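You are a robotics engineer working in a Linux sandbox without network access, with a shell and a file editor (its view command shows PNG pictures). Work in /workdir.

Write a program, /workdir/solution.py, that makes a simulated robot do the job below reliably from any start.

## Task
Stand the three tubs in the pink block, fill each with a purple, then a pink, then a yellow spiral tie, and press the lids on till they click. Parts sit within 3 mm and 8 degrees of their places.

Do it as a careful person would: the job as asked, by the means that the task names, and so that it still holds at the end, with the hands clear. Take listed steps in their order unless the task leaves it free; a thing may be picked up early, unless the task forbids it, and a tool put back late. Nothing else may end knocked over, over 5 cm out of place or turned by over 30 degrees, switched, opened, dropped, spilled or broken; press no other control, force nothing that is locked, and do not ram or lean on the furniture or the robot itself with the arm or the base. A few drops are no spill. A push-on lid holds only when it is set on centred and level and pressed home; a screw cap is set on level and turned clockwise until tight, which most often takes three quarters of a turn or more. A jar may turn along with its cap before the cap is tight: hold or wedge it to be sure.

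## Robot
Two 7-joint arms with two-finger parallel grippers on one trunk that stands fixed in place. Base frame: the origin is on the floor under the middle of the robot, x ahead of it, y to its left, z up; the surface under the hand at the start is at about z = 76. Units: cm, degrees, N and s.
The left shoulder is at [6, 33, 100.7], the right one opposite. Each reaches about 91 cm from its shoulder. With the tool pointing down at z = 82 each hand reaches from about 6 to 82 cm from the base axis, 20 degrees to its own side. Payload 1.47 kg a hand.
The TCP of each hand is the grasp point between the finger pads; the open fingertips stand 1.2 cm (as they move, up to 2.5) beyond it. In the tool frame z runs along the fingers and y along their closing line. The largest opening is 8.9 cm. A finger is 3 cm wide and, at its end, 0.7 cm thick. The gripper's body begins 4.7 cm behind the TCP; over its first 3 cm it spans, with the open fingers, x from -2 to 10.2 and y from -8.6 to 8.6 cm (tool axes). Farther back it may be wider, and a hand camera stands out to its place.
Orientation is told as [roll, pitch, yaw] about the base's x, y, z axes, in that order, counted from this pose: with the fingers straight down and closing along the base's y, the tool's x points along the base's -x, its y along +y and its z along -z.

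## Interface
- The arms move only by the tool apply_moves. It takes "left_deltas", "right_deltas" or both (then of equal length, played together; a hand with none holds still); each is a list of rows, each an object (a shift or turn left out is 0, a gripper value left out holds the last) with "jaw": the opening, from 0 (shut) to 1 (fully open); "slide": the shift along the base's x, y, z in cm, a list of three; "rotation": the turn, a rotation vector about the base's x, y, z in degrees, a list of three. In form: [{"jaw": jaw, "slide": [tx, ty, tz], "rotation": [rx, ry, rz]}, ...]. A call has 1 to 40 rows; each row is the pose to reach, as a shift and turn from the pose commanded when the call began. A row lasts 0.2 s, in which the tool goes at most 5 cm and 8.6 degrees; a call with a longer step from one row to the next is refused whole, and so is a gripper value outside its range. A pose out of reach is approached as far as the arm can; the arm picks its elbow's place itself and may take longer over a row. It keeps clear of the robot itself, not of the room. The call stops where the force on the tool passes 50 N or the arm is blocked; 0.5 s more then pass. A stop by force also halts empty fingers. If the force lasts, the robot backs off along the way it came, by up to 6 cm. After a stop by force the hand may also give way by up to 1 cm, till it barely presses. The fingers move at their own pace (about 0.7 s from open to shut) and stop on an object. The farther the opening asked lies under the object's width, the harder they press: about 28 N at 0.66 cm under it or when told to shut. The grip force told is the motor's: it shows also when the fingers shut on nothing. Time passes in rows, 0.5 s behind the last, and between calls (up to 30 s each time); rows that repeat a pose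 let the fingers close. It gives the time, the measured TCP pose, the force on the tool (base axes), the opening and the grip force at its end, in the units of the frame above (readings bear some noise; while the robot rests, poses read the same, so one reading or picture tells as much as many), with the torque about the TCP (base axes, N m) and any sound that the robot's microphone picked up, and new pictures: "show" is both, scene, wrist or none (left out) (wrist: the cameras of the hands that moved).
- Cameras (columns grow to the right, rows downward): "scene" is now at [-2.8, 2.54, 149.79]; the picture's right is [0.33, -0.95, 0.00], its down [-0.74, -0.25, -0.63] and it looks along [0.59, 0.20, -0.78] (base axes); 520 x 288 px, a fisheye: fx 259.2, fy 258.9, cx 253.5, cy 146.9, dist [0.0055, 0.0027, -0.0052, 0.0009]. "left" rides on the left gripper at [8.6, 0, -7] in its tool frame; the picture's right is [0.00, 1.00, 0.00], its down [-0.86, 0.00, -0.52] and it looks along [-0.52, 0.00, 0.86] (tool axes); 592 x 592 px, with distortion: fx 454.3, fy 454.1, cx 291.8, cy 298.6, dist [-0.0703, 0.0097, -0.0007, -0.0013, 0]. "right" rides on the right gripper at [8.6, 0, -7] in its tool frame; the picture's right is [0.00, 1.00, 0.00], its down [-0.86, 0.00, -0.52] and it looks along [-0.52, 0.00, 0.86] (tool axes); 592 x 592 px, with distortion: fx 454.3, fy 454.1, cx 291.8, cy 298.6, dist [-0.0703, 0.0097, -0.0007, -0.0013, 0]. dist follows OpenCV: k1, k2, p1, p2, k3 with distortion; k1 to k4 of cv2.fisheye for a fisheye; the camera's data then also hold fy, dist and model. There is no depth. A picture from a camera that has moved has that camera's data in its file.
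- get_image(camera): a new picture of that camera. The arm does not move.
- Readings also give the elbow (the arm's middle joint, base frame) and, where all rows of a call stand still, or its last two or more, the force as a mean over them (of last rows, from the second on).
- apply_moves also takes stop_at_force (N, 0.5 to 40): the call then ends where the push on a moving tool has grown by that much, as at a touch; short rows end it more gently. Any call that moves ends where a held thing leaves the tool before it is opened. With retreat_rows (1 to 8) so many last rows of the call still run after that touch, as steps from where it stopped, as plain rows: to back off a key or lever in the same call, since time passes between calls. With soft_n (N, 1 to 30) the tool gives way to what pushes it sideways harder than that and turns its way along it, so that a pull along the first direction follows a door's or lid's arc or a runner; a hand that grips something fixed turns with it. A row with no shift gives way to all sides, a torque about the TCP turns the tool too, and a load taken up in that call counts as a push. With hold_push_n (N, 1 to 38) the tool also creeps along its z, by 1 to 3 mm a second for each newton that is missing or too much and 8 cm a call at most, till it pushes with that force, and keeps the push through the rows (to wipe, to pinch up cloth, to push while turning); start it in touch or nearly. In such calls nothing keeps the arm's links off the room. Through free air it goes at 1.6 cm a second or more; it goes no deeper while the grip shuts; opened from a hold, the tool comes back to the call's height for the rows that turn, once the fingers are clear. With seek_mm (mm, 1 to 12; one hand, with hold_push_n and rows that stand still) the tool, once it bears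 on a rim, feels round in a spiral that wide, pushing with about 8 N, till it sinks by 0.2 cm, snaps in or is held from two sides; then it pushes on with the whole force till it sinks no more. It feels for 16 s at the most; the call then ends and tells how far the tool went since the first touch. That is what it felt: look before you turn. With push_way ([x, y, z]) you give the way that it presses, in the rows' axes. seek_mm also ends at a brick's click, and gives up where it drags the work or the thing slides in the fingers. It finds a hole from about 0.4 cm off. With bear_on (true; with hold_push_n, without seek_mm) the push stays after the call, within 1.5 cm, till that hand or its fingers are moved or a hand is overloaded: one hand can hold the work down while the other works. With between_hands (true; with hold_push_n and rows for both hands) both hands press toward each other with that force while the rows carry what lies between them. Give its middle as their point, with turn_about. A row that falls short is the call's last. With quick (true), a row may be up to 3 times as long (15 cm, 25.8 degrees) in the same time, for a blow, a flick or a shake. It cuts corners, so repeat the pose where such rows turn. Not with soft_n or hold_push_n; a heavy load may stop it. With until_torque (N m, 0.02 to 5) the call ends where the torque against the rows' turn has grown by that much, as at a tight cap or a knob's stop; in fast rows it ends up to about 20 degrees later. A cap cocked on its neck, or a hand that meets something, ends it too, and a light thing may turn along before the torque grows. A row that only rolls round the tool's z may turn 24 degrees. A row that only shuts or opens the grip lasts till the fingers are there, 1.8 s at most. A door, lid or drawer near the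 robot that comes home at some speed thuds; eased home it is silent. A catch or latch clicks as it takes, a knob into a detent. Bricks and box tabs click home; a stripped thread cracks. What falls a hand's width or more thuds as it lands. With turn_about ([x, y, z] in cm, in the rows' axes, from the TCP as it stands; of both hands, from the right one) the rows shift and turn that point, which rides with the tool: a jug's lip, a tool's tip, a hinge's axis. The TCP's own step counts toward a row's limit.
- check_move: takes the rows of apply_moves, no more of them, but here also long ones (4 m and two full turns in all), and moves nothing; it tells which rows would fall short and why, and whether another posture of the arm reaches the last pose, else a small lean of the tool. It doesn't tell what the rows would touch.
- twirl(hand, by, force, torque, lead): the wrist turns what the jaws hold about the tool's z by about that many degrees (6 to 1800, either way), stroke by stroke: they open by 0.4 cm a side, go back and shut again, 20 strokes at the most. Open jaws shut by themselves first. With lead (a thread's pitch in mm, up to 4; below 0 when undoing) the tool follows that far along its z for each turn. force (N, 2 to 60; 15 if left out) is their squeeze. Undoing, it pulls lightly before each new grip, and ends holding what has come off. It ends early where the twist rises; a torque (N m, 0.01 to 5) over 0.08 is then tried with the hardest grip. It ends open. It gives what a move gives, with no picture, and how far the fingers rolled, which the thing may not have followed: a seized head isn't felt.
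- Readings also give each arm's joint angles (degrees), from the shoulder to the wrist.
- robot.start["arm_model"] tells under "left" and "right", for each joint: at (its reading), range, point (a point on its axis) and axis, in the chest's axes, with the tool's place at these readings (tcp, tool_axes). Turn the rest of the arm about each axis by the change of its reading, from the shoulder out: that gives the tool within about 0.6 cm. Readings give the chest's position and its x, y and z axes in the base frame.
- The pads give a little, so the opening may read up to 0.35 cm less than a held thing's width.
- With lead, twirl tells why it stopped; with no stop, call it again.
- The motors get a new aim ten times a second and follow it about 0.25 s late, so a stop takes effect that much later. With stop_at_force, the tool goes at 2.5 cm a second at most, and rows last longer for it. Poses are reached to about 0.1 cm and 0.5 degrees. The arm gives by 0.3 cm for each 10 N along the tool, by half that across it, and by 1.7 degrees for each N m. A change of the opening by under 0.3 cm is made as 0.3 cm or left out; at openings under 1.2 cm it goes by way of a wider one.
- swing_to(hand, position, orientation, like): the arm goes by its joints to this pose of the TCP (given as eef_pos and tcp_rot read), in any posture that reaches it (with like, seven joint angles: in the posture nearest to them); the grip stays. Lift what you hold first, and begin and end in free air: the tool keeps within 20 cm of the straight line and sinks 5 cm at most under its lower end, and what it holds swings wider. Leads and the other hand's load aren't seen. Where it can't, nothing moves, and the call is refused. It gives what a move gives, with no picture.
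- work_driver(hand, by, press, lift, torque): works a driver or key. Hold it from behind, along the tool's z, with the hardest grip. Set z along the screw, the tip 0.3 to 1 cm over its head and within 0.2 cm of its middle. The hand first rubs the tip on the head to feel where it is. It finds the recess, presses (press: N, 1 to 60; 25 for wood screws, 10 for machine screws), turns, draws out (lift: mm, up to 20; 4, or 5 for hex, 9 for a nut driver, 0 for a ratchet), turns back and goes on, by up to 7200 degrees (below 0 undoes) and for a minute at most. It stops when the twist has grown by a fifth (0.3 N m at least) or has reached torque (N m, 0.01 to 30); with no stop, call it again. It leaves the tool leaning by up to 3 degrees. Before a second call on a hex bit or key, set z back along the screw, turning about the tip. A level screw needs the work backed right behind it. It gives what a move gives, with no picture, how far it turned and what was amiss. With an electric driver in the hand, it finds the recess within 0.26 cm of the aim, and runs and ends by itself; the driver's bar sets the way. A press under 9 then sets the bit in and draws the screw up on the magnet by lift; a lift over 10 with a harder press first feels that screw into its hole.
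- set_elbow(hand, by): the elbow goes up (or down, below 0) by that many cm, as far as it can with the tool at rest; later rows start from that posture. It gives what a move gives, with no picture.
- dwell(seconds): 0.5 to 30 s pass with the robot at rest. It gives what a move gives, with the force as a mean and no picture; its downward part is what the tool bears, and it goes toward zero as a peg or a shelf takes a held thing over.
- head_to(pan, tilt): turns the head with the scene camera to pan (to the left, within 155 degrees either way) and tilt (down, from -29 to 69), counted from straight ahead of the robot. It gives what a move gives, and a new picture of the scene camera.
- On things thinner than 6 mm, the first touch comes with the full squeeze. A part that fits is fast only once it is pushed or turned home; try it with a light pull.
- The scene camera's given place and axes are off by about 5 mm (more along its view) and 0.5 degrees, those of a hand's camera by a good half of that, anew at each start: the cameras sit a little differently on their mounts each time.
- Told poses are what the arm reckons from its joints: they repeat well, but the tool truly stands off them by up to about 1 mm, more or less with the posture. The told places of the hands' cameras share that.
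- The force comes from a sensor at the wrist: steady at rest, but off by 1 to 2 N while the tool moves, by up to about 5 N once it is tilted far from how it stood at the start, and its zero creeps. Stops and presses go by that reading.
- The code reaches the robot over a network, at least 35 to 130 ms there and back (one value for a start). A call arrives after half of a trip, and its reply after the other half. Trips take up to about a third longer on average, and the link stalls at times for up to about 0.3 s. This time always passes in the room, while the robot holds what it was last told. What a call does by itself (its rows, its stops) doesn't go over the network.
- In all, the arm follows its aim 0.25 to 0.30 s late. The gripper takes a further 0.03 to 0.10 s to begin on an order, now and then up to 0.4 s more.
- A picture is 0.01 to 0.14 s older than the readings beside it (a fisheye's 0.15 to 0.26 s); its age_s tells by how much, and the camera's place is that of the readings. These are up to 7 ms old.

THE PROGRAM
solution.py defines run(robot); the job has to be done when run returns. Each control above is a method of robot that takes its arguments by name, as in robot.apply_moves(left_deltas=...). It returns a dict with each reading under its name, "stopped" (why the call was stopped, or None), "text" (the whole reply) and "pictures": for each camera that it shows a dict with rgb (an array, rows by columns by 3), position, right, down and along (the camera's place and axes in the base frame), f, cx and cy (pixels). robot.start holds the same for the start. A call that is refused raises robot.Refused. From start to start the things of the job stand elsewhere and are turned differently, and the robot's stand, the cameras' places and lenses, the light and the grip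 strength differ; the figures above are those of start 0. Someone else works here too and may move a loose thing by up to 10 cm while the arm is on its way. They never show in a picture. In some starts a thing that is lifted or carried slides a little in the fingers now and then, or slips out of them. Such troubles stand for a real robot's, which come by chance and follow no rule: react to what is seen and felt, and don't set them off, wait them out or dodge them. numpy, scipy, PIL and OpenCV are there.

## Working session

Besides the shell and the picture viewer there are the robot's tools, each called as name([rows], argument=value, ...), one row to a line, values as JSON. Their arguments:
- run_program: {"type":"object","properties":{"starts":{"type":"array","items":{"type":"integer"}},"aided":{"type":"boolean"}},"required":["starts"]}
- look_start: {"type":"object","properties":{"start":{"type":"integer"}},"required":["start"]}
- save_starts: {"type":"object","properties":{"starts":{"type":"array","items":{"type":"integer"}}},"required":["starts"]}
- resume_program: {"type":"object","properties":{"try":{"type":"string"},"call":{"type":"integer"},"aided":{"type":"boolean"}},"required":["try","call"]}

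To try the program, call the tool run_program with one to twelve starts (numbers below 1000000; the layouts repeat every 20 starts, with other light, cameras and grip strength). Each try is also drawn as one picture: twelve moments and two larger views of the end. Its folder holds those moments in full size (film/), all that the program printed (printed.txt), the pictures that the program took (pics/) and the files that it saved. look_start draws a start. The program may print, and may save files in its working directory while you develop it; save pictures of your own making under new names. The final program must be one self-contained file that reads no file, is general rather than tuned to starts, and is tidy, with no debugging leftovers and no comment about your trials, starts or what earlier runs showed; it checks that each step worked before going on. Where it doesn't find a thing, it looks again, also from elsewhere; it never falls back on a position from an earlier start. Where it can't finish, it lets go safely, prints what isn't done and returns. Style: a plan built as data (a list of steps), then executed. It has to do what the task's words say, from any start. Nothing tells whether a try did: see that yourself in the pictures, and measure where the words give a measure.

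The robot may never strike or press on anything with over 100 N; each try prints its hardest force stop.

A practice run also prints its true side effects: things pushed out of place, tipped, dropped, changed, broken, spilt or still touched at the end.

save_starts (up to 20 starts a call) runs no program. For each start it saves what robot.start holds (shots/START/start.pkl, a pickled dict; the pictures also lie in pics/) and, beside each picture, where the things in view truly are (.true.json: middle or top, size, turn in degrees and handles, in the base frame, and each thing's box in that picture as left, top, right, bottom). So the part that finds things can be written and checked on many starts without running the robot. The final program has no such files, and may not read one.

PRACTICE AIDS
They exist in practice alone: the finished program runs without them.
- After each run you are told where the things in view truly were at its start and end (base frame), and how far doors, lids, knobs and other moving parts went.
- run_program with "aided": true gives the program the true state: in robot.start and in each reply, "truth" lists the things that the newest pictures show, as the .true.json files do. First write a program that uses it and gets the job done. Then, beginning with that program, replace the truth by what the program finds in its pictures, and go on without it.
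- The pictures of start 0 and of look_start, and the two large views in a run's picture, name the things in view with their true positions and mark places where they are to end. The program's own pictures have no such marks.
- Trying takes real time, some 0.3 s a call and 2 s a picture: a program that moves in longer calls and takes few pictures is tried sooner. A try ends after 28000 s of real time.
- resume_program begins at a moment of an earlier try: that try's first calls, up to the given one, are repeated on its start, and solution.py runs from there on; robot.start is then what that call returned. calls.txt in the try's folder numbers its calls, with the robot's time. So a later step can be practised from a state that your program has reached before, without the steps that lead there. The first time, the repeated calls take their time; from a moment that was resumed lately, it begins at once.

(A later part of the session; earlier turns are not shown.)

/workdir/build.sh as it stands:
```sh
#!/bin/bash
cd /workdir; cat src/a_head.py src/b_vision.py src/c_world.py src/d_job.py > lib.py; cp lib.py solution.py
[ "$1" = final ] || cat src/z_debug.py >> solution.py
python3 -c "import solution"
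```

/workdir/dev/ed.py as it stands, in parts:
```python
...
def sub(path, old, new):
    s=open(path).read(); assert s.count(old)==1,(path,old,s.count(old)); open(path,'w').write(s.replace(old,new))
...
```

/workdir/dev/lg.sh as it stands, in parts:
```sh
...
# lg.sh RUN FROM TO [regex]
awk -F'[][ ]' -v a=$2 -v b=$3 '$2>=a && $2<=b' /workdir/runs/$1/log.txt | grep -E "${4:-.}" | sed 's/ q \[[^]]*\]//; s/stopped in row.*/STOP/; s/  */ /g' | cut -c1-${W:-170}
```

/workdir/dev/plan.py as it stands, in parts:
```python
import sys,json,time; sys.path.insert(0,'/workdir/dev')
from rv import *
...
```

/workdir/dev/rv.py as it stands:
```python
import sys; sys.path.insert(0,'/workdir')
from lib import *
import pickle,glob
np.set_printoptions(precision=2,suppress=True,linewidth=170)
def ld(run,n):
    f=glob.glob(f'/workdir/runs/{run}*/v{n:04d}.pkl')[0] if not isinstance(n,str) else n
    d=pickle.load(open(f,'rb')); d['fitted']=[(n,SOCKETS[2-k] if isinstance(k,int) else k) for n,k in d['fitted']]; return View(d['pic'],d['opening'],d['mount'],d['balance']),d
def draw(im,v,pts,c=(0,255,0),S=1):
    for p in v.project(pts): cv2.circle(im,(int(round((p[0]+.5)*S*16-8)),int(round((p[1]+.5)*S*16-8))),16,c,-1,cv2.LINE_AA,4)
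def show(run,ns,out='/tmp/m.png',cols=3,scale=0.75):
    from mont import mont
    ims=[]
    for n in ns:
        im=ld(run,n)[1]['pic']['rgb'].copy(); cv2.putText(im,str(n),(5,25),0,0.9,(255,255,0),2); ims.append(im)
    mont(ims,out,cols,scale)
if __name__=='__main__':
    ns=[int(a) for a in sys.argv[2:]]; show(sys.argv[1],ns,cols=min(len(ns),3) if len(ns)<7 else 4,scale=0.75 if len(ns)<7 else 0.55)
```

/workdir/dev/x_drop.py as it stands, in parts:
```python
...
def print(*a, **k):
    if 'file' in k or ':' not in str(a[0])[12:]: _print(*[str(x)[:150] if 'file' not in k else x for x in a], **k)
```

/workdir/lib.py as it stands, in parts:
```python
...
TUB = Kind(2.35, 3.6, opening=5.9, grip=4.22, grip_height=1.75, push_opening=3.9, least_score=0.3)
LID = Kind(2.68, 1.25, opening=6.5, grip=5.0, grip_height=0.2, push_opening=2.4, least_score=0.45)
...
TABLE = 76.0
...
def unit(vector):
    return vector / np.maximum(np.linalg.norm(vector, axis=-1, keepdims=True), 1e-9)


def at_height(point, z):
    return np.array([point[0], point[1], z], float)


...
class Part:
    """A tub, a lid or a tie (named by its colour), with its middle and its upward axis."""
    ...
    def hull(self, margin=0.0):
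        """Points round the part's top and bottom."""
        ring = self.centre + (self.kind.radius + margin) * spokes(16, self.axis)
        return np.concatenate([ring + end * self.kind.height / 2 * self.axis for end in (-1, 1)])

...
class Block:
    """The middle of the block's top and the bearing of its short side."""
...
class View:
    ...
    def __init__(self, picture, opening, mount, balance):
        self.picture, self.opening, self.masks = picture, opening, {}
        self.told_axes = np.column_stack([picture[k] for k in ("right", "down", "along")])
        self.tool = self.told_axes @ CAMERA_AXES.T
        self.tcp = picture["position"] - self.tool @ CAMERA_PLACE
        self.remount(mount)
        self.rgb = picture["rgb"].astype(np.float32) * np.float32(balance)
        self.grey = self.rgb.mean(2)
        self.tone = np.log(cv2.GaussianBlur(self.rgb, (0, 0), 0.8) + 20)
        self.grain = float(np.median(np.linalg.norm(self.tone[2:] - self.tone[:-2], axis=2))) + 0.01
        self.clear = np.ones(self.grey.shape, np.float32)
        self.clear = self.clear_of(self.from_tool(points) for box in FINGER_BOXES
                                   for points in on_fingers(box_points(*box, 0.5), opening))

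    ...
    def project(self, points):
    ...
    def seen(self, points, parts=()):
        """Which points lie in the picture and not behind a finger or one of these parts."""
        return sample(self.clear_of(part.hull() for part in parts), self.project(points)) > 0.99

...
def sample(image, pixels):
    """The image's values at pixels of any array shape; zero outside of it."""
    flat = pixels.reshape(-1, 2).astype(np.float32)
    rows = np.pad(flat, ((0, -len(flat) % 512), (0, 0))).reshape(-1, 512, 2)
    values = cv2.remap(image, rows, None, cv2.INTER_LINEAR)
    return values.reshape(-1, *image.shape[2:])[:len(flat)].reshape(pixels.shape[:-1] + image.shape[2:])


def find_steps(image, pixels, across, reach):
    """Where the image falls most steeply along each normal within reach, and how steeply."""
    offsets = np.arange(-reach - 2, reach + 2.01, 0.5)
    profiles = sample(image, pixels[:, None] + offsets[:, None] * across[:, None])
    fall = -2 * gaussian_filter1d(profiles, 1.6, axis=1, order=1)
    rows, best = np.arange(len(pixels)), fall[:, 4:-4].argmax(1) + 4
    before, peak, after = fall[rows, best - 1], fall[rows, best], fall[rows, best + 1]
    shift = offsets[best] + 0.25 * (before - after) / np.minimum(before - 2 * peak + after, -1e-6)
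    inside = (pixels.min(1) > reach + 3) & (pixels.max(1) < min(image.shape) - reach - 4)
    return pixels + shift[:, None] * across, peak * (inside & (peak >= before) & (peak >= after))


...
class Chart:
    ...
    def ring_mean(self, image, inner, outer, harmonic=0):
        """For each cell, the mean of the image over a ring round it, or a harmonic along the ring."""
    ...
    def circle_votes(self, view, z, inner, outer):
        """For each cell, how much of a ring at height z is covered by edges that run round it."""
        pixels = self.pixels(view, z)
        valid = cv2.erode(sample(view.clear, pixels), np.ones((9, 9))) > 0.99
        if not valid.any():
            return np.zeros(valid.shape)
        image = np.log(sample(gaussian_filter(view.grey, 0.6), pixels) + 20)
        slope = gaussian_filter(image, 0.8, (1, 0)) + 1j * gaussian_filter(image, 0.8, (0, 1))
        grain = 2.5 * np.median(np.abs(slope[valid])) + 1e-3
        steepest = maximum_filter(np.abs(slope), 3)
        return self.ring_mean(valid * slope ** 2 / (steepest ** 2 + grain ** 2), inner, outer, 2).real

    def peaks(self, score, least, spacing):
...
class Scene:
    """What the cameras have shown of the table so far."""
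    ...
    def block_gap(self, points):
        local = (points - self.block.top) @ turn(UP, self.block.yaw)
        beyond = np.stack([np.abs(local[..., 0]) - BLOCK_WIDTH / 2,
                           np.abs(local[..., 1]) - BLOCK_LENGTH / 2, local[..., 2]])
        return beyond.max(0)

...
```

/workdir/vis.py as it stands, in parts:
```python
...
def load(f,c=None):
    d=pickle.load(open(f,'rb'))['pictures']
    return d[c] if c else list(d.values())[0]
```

View /tmp/m.png

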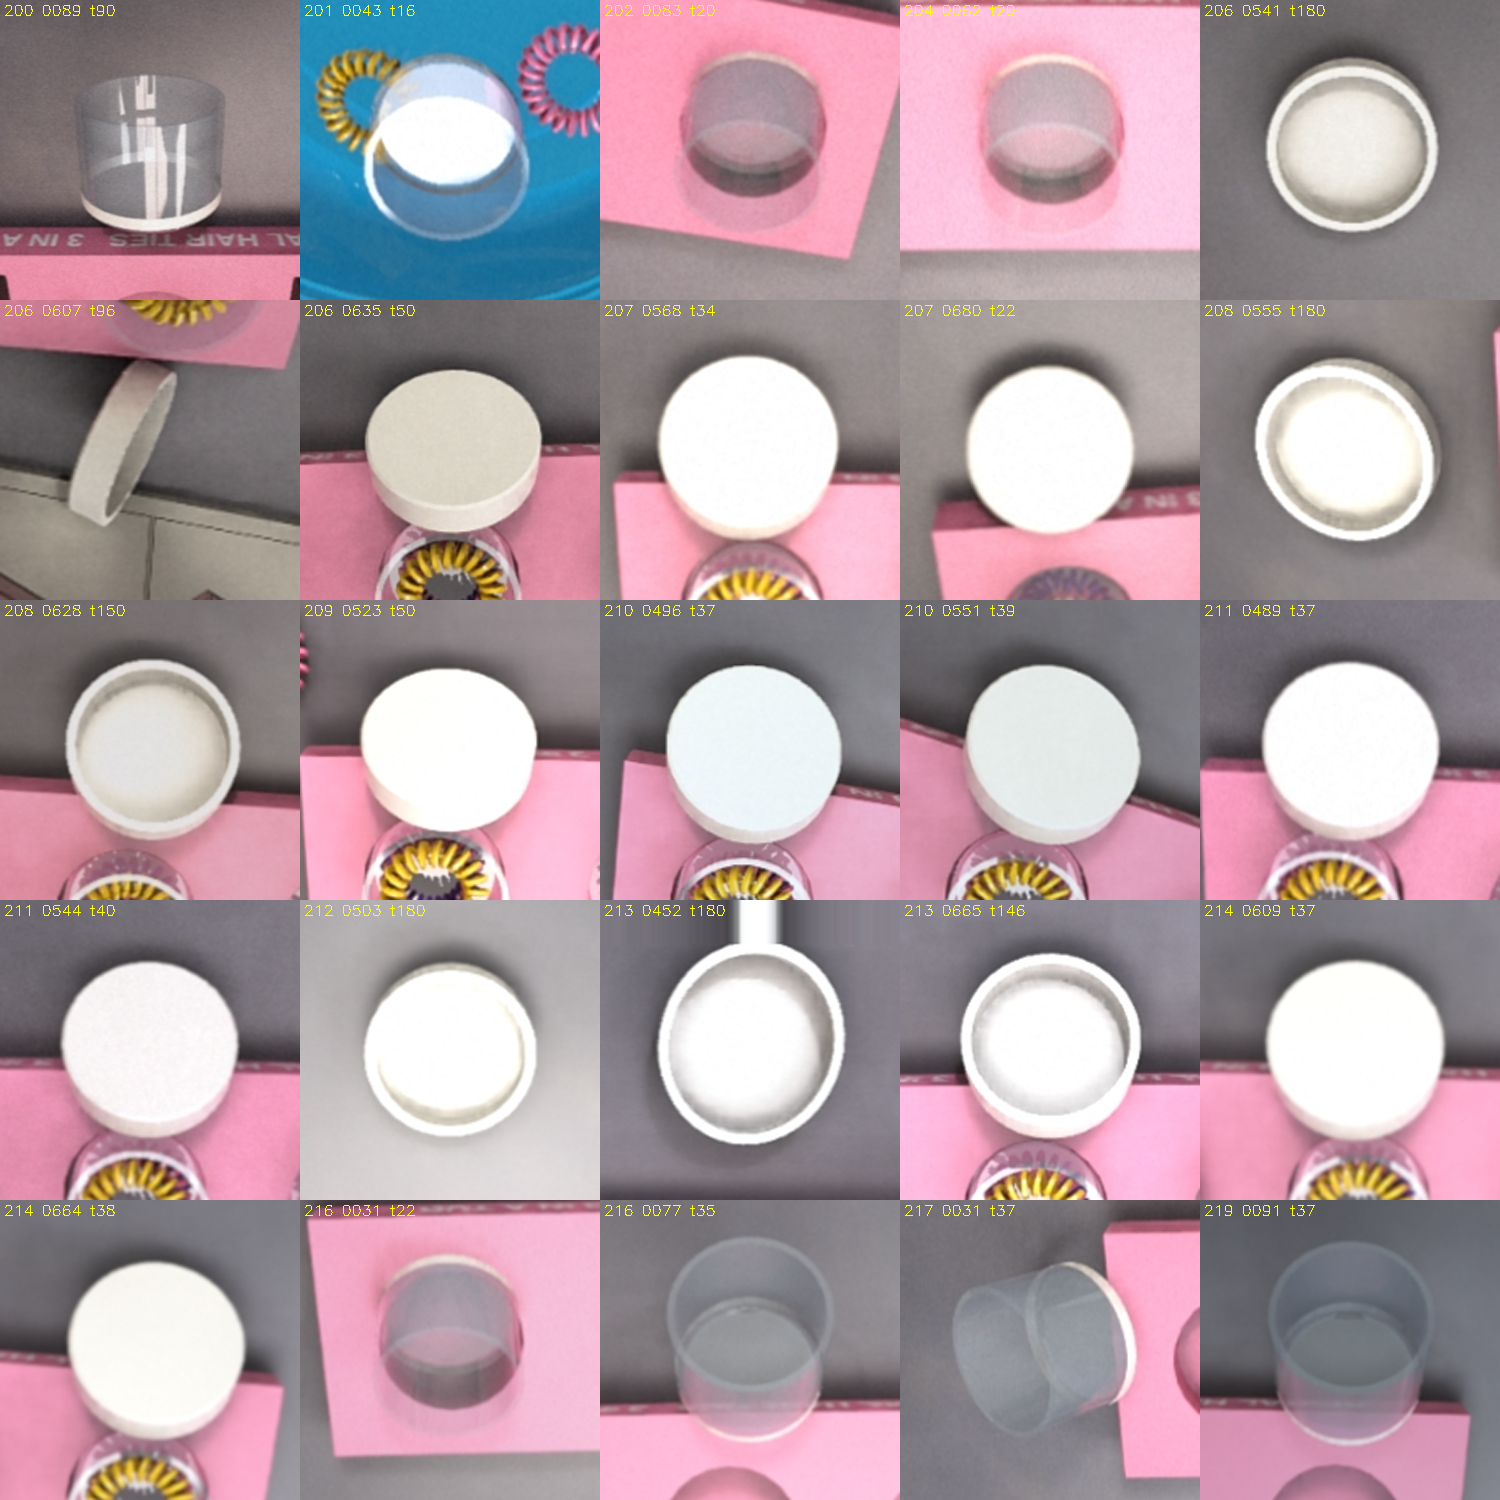

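```bash
cd /workdir && cat dev/ed.py && cat > /tmp/e.py <<'E'
import sys; sys.path.insert(0,'/workdir/dev')
from ed import *
sub(B, '''        image = np.log(sample(gaussian_filter(view.grey, 0.6), pixels) + 20)
        slope = gaussian_filter(image, 0.8, (1, 0)) + 1j * gaussian_filter(image, 0.8, (0, 1))
        grain = 2.5 * np.median(np.abs(slope[valid])) + 1e-3
        steepest = maximum_filter(np.abs(slope), 3)
        return self.ring_mean(valid * slope ** 2 / (steepest ** 2 + grain ** 2), inner, outer, 2).real
''', '''        edges = edge_field(sample(gaussian_filter(view.grey, 0.6), pixels), valid)
        return self.ring_mean(edges, inner, outer, 2).real
''')
sub(B, '''def find_steps(''', '''def edge_field(grey, valid):
    """A complex image: its size is near 1 on edges, faint or strong, and its angle twice that of their normal."""
    image = np.log(grey + 20)
    slope = gaussian_filter(image, 0.8, (1, 0)) + 1j * gaussian_filter(image, 0.8, (0, 1))
    grain = 2.5 * np.median(np.abs(slope[valid])) + 1e-3
    return valid * slope ** 2 / (maximum_filter(np.abs(slope), 3) ** 2 + grain ** 2)


def find_steps(''')
E
python3 /tmp/e.py && ./build.sh && cat > dev/tumble.py <<'E'
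import sys; sys.path.insert(0,'/workdir/dev')
from rv import *
import time
def outline_agreement(view, edges, kind, centres, axes):
    sight = unit(view.eye - centres)
    axes = axes * np.sign(np.sum(axes * sight, -1, keepdims=True))
    side = unit(np.cross(axes, sight))
    angles = np.linspace(0, 2 * np.pi, 20, endpoint=False)[:, None, None] + np.pi/20
    rays = np.cos(angles) * side + np.sin(angles) * np.cross(side, axes)
    lines = [centres + end * (kind.radius * rays - kind.height / 2 * axes) for end in (-1, 1)]
    if kind is LID:
        lines = [line[:10] for line in lines]
    else:
        lines += [centres + way * kind.radius * side + np.linspace(-0.3, 0.3, 3)[:, None, None] * kind.height * axes for way in (-1, 1)]
    votes = []
    for pixels in map(view.project, lines):
        u, v = np.moveaxis(unit(np.gradient(pixels, axis=0)), -1, 0)
        votes.append(np.sum(sample(edges, pixels) * np.stack([u * u - v * v, -2 * u * v], -1), -1))
    return np.concatenate(votes).mean(0)

def spot_tumbled(views, name, middle, allowed, N=150000):
    kind, dice = Part(name,None).kind, np.random.default_rng(0)
    fields = [edge_field(gaussian_filter(view.grey,0.6), cv2.erode(view.clear, np.ones((9,9))) > 0) for view in views]
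    centres = at_height(middle, TABLE + kind.height / 2 + 1.7) + dice.uniform(-1, 1, (N, 3)) * [11, 11, 1.7]
    axes = unit(dice.normal(size=centres.shape))
    for spread, keep in zip(np.geomspace(0.6, 0.05, 12), np.geomspace(4000, 40, 12).astype(int)):
        blurred = [gaussian_filter(np.dstack([f.real, f.imag]), (5 * spread, 5 * spread, 0)).astype(np.float32) for f in fields]
        score = allowed(centres, axes) * np.mean([outline_agreement(v, e, kind, centres, axes) for v, e in zip(views, blurred)], 0)
        best = np.argsort(-score)[:keep].repeat(10)
        part = Part(name, centres[best[0]], score[best[0]], axes[best[0]] * np.sign(axes[best[0], 2]))
        steps = dice.normal(size=(2, len(best), 3)) * np.tile(np.linspace(0, spread, 10), keep)[:, None]
        centres, axes = centres[best] + steps[0], unit(axes[best] + 0.5 * steps[1])
    return part

def cases():
    import re
    out=[]
    for r in sorted(glob.glob('/workdir/runs/01[4-9]*start2*')):
        L=open(r+'/log.txt').read().splitlines(); fs=sorted(glob.glob(r+'/v*.pkl')); seen=set(); prev=None
        for f in fs:
            d=pickle.load(open(f,'rb'))
            cur={(t['name'],tuple(t['centre']),t['tilt']) for t in d['truth'] if t['name'] in('tie tub','tub lid') and t['tilt']>12} if d['load'] is None else set()
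            eye=np.array(d['pic']['position'])
            if prev and eye[2]<108 and prev[2][2]<108 and np.linalg.norm(eye-prev[2])>4:
                for k in cur&prev[1]:
                    kk=(k[0],round(k[1][0]/3),round(k[1][1]/3),round(k[2]/10))
                    if kk not in seen: seen.add(kk); out.append((prev[0],f,k))
            prev=(f,cur,eye)
    return out
if __name__=='__main__':
    C=cases(); pickle.dump(C,open('/tmp/cases.pkl','wb')); print(len(C))
    for f0,f1,(nm,c,tilt) in C:
        (v0,d0),(v1,d1)=ld('',f0),ld('',f1); c=np.array(c); name=nm.split()[1]; kind=Part(name,c).kind
        known=[np.array(t['centre']) for t in d0['truth']+d1['truth'] if t['name'] in('tie tub','tub lid') and np.linalg.norm(t['centre']-c)>0.3]
        def allowed(cs,ax):
            low=cs[:,2]-kind.radius*np.hypot(ax[:,0],ax[:,1])-kind.height/2*np.abs(ax[:,2])
            ok=low>TABLE-0.4
            for k in known: ok&=np.hypot(*(cs-k)[:,:2].T)>2
            return ok
        t=time.time(); mid=(v0.tcp+v1.tcp)/2; mid=c+np.clip(mid-c,-9,9)
        p=spot_tumbled([v0,v1],name,mid,allowed)
        print(f1[-13:],name,'tilt',tilt,'->',round(p.tilt),p.centre-c,round(p.score,2),'vis',[round(v.seen(Part(name,c).hull()).mean(),1) for v in (v0,v1)],round(time.time()-t),flush=True)
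E
python3 dev/tumble.py | sed 's/np.float64//g'
```

```text
A,B,C,D,Z=['/workdir/src/'+n for n in ('a_head.py','b_vision.py','c_world.py','d_job.py','z_debug.py')]
def sub(path, old, new):
    s=open(path).read(); assert s.count(old)==1,(path,old,s.count(old)); open(path,'w').write(s.replace(old,new))
def between(path,a,b,new):
    s=open(path).read(); i=s.index(a); j=s.index(b,i+1); open(path,'w').write(s[:i]+new+s[j:])
41
200/v0052.pkl tub tilt 90 -> 54 [18.56 -2.02  1.81] 0.37 vis [(0.7), (0.6)] 3
200/v0250.pkl tub tilt 90 -> 31 [  2.98 -10.55   1.37] 0.21 vis [(0.2), (0.0)] 2
200/v0425.pkl tub tilt 90 -> 86 [ 5.9  -3.51  0.79] 0.21 vis [(1.0), (0.0)] 3
201/v0063.pkl tub tilt 16 -> 52 [ 3.01 18.19  0.21] 0.17 vis [(0.0), (0.0)] 3
201/v0427.pkl tub tilt 16 -> 16 [-0.06  0.08  0.13] 0.55 vis [(1.0), (1.0)] 3
202/v0085.pkl tub tilt 20 -> 13 [-0.61  0.05  0.28] 0.32 vis [(1.0), (1.0)] 3
204/v0064.pkl tub tilt 20 -> 52 [ 5.95 -1.45 -0.44] 0.33 vis [(1.0), (1.0)] 3
206/v0544.pkl lid tilt 180 -> 7 [-0.19  0.04  0.14] 0.67 vis [(1.0), (1.0)] 2
206/v0555.pkl lid tilt 180 -> 5 [-0.12  0.06  0.19] 0.7 vis [(1.0), (1.0)] 1
206/v0566.pkl lid tilt 180 -> 4 [-0.11  0.1   0.19] 0.68 vis [(1.0), (1.0)] 1
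206/v0577.pkl lid tilt 180 -> 5 [-0.1  0.1  0.3] 0.67 vis [(1.0), (1.0)] 1
206/v0588.pkl lid tilt 180 -> 6 [-0.12  0.12  0.16] 0.65 vis [(1.0), (1.0)] 1
206/v0599.pkl lid tilt 180 -> 5 [-0.11  0.11  0.08] 0.62 vis [(1.0), (1.0)] 1
206/v0627.pkl lid tilt 180 -> 29 [-12.51   3.51   1.53] 0.54 vis [(1.0), (0.0)] 1
207/v0576.pkl lid tilt 34 -> 37 [-0.06 -0.05  0.1 ] 0.78 vis [(1.0), (1.0)] 1
208/v0559.pkl lid tilt 180 -> 2 [0.04 0.05 0.13] 0.79 vis [(1.0), (1.0)] 1
208/v0642.pkl lid tilt 151 -> 62 [1.53 6.14 1.05] 0.83 vis [(1.0), (1.0)] 2
210/v0500.pkl lid tilt 37 -> 38 [ 0.21  0.09 -0.02] 0.77 vis [(1.0), (1.0)] 2
210/v0555.pkl lid tilt 39 -> 51 [12.98 -7.02  1.23] 0.63 vis [(1.0), (1.0)] 1
210/v0610.pkl lid tilt 45 -> 56 [-0.54  0.15  0.13] 0.54 vis [(1.0), (1.0)] 2
211/v0493.pkl lid tilt 37 -> 37 [ 0.05  0.01 -0.01] 0.8 vis [(1.0), (1.0)] 1
211/v0548.pkl lid tilt 40 -> 40 [ 0.04 -0.01 -0.09] 0.8 vis [(1.0), (1.0)] 1
211/v0603.pkl lid tilt 47 -> 46 [ 0.09  0.01 -0.15] 0.8 vis [(1.0), (1.0)] 2
212/v0475.pkl lid tilt 180 -> 76 [3.86 9.66 1.82] 0.83 vis [(0.8), (0.8)] 2
212/v0507.pkl lid tilt 180 -> 50 [ 6.79 -1.1   4.49] 0.89 vis [(1.0), (1.0)] 2
212/v0598.pkl lid tilt 180 -> 17 [-0.72 -0.32  1.  ] 0.67 vis [(1.0), (1.0)] 2
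213/v0454.pkl lid tilt 180 -> 77 [2.54 5.83 1.96] 0.79 vis [(1.0), (1.0)] 2
213/v0469.pkl lid tilt 180 -> 15 [-0.69 -0.3   0.72] 0.69 vis [(1.0), (1.0)] 2
213/v0669.pkl lid tilt 146 -> 76 [-1.52  5.91  0.54] 0.83 vis [(1.0), (1.0)] 2
213/v0724.pkl lid tilt 180 -> 76 [-1.23 -8.11 -2.33] 0.78 vis [(1.0), (1.0)] 2
214/v0613.pkl lid tilt 37 -> 76 [0.11 7.94 0.32] 0.8 vis [(1.0), (1.0)] 2
214/v0668.pkl lid tilt 38 -> 75 [-0.09 -8.54  0.57] 0.77 vis [(1.0), (1.0)] 2
215/v0033.pkl tub tilt 90 -> 5 [ 7.85  2.27 -0.79] 0.36 vis [(0.7), (0.6)] 4
215/v0090.pkl tub tilt 90 -> 56 [-1.68 17.39  0.33] 0.27 vis [(0.0), (0.0)] 4
216/v0033.pkl tub tilt 22 -> 78 [-3.25  5.67 -0.32] 0.34 vis [(1.0), (1.0)] 4
216/v0080.pkl tub tilt 35 -> 34 [-0.1  -0.01  0.09] 0.45 vis [(1.0), (1.0)] 5
217/v0033.pkl tub tilt 37 -> 3 [-0.23  6.34  1.45] 0.36 vis [(1.0), (1.0)] 5
217/v0058.pkl tub tilt 31 -> 28 [ 1.87 16.37  2.1 ] 0.39 vis [(0.7), (0.1)] 7
219/v0094.pkl tub tilt 37 -> 31 [-0.08 -0.03 -0.07] 0.41 vis [(1.0), (1.0)] 5
220/v0039.pkl tub tilt 23 -> 79 [-2.81  4.85 -0.42] 0.37 vis [(1.0), (1.0)] 7
220/v0114.pkl tub tilt 90 -> 6 [ 8.1  -0.5  -0.76] 0.35 vis [(0.7), (0.6)] 6
```

```bash
cd /workdir && cat > dev/tumble2.py <<'E'
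import sys; sys.path.insert(0,'/workdir/dev')
from rv import *
import time
def outline_agreement(view, edges, kind, centres, axes):
    sight = unit(view.eye - centres)
    axes = axes * np.sign(np.sum(axes * sight, -1, keepdims=True))
    side = unit(np.cross(axes, sight))
    angles = np.radians(np.arange(7.5, 180, 15))[:, None, None]
    arc = kind.radius * (np.cos(angles) * side + np.sin(angles) * np.cross(side, axes))
    lines = [arc - kind.height / 2 * axes, kind.radius * side + np.linspace(-0.3, 0.3, 4)[:, None, None] * kind.height * axes]
    lines += [arc + kind.height / 2 * axes] * (kind is TUB)
    votes = []
    for line, way in product(lines, (-1, 1)):
        pixels = view.project(centres + way * line)
        u, v = np.moveaxis(unit(np.gradient(pixels, axis=0)), -1, 0)
        votes.append(np.sum(sample(edges, pixels) * np.stack([u * u - v * v, -2 * u * v], -1), -1))
    stretches = np.concatenate(votes).reshape(-1, 4, len(centres)).mean(1)
    return stretches.mean(0) - K * stretches.std(0)
K=float(sys.argv[1])
def spot_tumbled(views, name, middle, allowed, N=300000):
    kind, dice = Part(name,None).kind, np.random.default_rng(0)
    fields = [edge_field(gaussian_filter(view.grey,0.6), cv2.erode(view.clear, np.ones((9,9))) > 0) for view in views]
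    centres = at_height(middle, TABLE + kind.height / 2 + 2.2) + dice.uniform(-1, 1, (N, 3)) * [11, 11, 2.3]
    axes = unit(dice.normal(size=centres.shape))
    for spread, keep in zip(np.geomspace(0.6, 0.05, 14), np.geomspace(6000, 40, 14).astype(int)):
        ok = allowed(centres, axes); centres, axes = centres[ok], axes[ok]
        blurred = [gaussian_filter(np.dstack([f.real, f.imag]), (5 * spread, 5 * spread, 0)).astype(np.float32) for f in fields]
        score = np.mean([outline_agreement(v, e, kind, centres, axes) for v, e in zip(views, blurred)], 0)
        best = np.argsort(-score)[:keep].repeat(10)
        part = Part(name, centres[best[0]], score[best[0]], axes[best[0]] * np.sign(axes[best[0], 2]))
        steps = dice.normal(size=(2, len(best), 3)) * (np.arange(len(best))%10*spread/9)[:, None]
        centres, axes = centres[best] + steps[0], unit(axes[best] + 0.5 * steps[1])
    return part

if __name__=='__main__':
    C=pickle.load(open('/tmp/cases.pkl','rb'))
    for f0,f1,(nm,c,tilt) in C:
        if f1[-13:-4] in ('206/v0555','206/v0566','206/v0577','206/v0588'): continue
        (v0,d0),(v1,d1)=ld('',f0),ld('',f1); c=np.array(c); name=nm.split()[1]; kind=Part(name,c).kind
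        known=[np.array(t['centre']) for t in d0['truth']+d1['truth'] if t['name'] in('tie tub','tub lid') and np.linalg.norm(t['centre']-c)>0.3]
        sc=Scene(); sc.block=Block(**d0['block'])
        def allowed(cs,ax):
            low=cs[:,2]-kind.radius*np.hypot(ax[:,0],ax[:,1])-kind.height/2*np.abs(ax[:,2])
            ok=(low>TABLE-0.4)&((low<TABLE+1)|(sc.block_gap(cs*[1,1,0])<0.5))&(sc.block_gap(cs)>kind.height/2-0.4)
            for k in known: ok&=np.linalg.norm(cs-k,axis=1)>1.4
            return ok
        t=time.time(); mid=(v0.tcp+v1.tcp)/2; mid=c+np.clip(mid-c,-9,9)
        p=spot_tumbled([v0,v1],name,mid,allowed)
        print(f1[-13:-4],name,tilt,'->',round(p.tilt),(p.centre-c).round(1),round(p.score,2),'vis',*[round(v.seen(Part(name,c).hull()).mean(),1) for v in (v0,v1)],round(time.time()-t),flush=True)
E
(python3 dev/tumble2.py 0.5 > /tmp/t1.txt &  python3 dev/tumble2.py 1.0 > /tmp/t2.txt; wait); paste <(cut -c1-75 /tmp/t1.txt) <(sed 's/.*->//; s/vis.*//' /tmp/t2.txt)
```

```text
200/v0052 tub 90 -> 54 [19.1 -2.1  1.1] 0.2 vis 0.7 0.6 6	 47 [20.1  0.3  0.7] 0.1 
200/v0250 tub 90 -> 54 [-6.  -2.5  0.4] 0.09 vis 0.2 0.0 4	 55 [-6.4 -2.9  0.9] 0.03 
200/v0425 tub 90 -> 21 [5.8 2.5 1.5] 0.14 vis 1.0 0.0 3	 48 [6.6 2.5 1.7] 0.1 
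201/v0063 tub 16 -> 50 [ 4.9 13.6  1.5] 0.06 vis 0.0 0.0 3	 44 [-14.    4.4   1.1] 0.0 
201/v0427 tub 16 -> 15 [-0.1  0.1  0.1] 0.44 vis 1.0 1.0 3	 15 [-0.   0.1  0. ] 0.35 
202/v0085 tub 20 -> 13 [-0.7  0.1  0.5] 0.18 vis 1.0 1.0 7	 23 [-0.4 -0.   0.3] 0.1 
204/v0064 tub 20 -> 63 [ 4.5 -1.8  2.1] 0.19 vis 1.0 1.0 6	 7 [-0.5  0.   0.8] 0.1 
206/v0544 lid 180 -> 6 [-0.2  0.1  0.4] 0.57 vis 1.0 1.0 2	 5 [-0.2  0.1  0.4] 0.51 
206/v0599 lid 180 -> 11 [-0.6  0.1  0.2] 0.47 vis 1.0 1.0 3	 14 [-0.8  0.1  0.8] 0.42 
206/v0627 lid 180 -> 28 [-11.5   4.3   0.9] 0.31 vis 1.0 0.0 5	 44 [-20.9   4.1   1.3] 0.23 
207/v0576 lid 34 -> 38 [-0.1 -0.1  0.1] 0.61 vis 1.0 1.0 4	 40 [-0.1 -0.1  0.1] 0.54 
208/v0559 lid 180 -> 5 [0.  0.  0.2] 0.58 vis 1.0 1.0 3	 5 [0.  0.  0.2] 0.48 
208/v0642 lid 151 -> 16 [-0.6  0.  -0.8] 0.58 vis 1.0 1.0 3	 13 [-0.7  0.1 -0.9] 0.53 
210/v0500 lid 37 -> 41 [0.2 0.1 0.1] 0.6 vis 1.0 1.0 5	 42 [0.1 0.1 0.1] 0.54 
210/v0555 lid 39 -> 42 [0.1 0.1 0.1] 0.59 vis 1.0 1.0 6	 42 [0.1 0.1 0.1] 0.51 
210/v0610 lid 45 -> 47 [0.1 0.1 0. ] 0.59 vis 1.0 1.0 4	 48 [0.1 0.1 0. ] 0.52 
211/v0493 lid 37 -> 39 [ 0.  -0.   0.1] 0.62 vis 1.0 1.0 5	 41 [-0.  -0.   0.1] 0.55 
211/v0548 lid 40 -> 42 [-0.  -0.   0.1] 0.61 vis 1.0 1.0 5	 43 [-0.  -0.   0.1] 0.52 
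211/v0603 lid 47 -> 48 [0.  0.  0.1] 0.63 vis 1.0 1.0 4	 49 [0.  0.  0.1] 0.55 
212/v0475 lid 180 -> 15 [ 0.8 -0.1  0.5] 0.39 vis 0.8 0.8 4	 15 [ 0.9 -0.1  0.3] 0.31 
212/v0507 lid 180 -> 5 [-0.   0.   0.3] 0.54 vis 1.0 1.0 3	 7 [-0.   0.   0.3] 0.46 
212/v0598 lid 180 -> 45 [-0.8 -0.5  1.3] 0.54 vis 1.0 1.0 3	 44 [-0.8 -0.5  1.3] 0.48 
213/v0454 lid 180 -> 18 [-0.  -0.1  0.4] 0.5 vis 1.0 1.0 4	 15 [ 0.6 -0.2  0.5] 0.4 
213/v0469 lid 180 -> 2 [-0.5 -0.2  0.2] 0.53 vis 1.0 1.0 3	 24 [-1.  -0.4  0.8] 0.45 
213/v0669 lid 146 -> 37 [-0.1 -0.   0.2] 0.57 vis 1.0 1.0 4	 38 [-0.2 -0.   0.2] 0.47 
213/v0724 lid 180 -> 29 [-0.  -0.1 -1.8] 0.51 vis 1.0 1.0 5	 29 [-0.1 -0.1 -1.8] 0.47 
214/v0613 lid 37 -> 41 [-0.1  0.2  0.3] 0.66 vis 1.0 1.0 5	 44 [-0.1  0.2  0.4] 0.58 
214/v0668 lid 38 -> 43 [-0.1  0.2  0.3] 0.66 vis 1.0 1.0 4	 44 [-0.1  0.2  0.3] 0.59 
215/v0033 tub 90 -> 52 [12.6  8.3  0.3] 0.21 vis 0.7 0.6 7	 11 [7.8 2.2 1. ] 0.09 
215/v0090 tub 90 -> 55 [-2.4 18.2  1.4] 0.11 vis 0.0 0.0 5	 45 [-1.7 16.6  2.7] 0.01 
216/v0033 tub 22 -> 11 [-0.2  0.   0.5] 0.21 vis 1.0 1.0 6	 12 [-0.3  0.   0.4] 0.13 
216/v0080 tub 35 -> 33 [-0.1 -0.1  0. ] 0.33 vis 1.0 1.0 6	 36 [-0.1 -0.   0.2] 0.2 
217/v0033 tub 37 -> 39 [ 0.  -0.2 -0. ] 0.28 vis 1.0 1.0 4	 39 [ 0.  -0.2 -0.1] 0.17 
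217/v0058 tub 31 -> 15 [-12.4  12.3   0.1] 0.2 vis 0.7 0.1 6	 7 [-12.3  12.1   0.3] 0.1 
219/v0094 tub 37 -> 31 [-0.1  0.  -0.1] 0.31 vis 1.0 1.0 5	 27 [ 0.1  0.  -0. ] 0.2 
220/v0039 tub 23 -> 3 [-0.1 -0.1  0.4] 0.22 vis 1.0 1.0 5	 3 [-0.1 -0.1  0.4] 0.16 
220/v0114 tub 90 -> 54 [ 14.6 -10.8   0.2] 0.22 vis 0.7 0.6 4	 50 [14.7 -1.6  0.3] 0.12 
```

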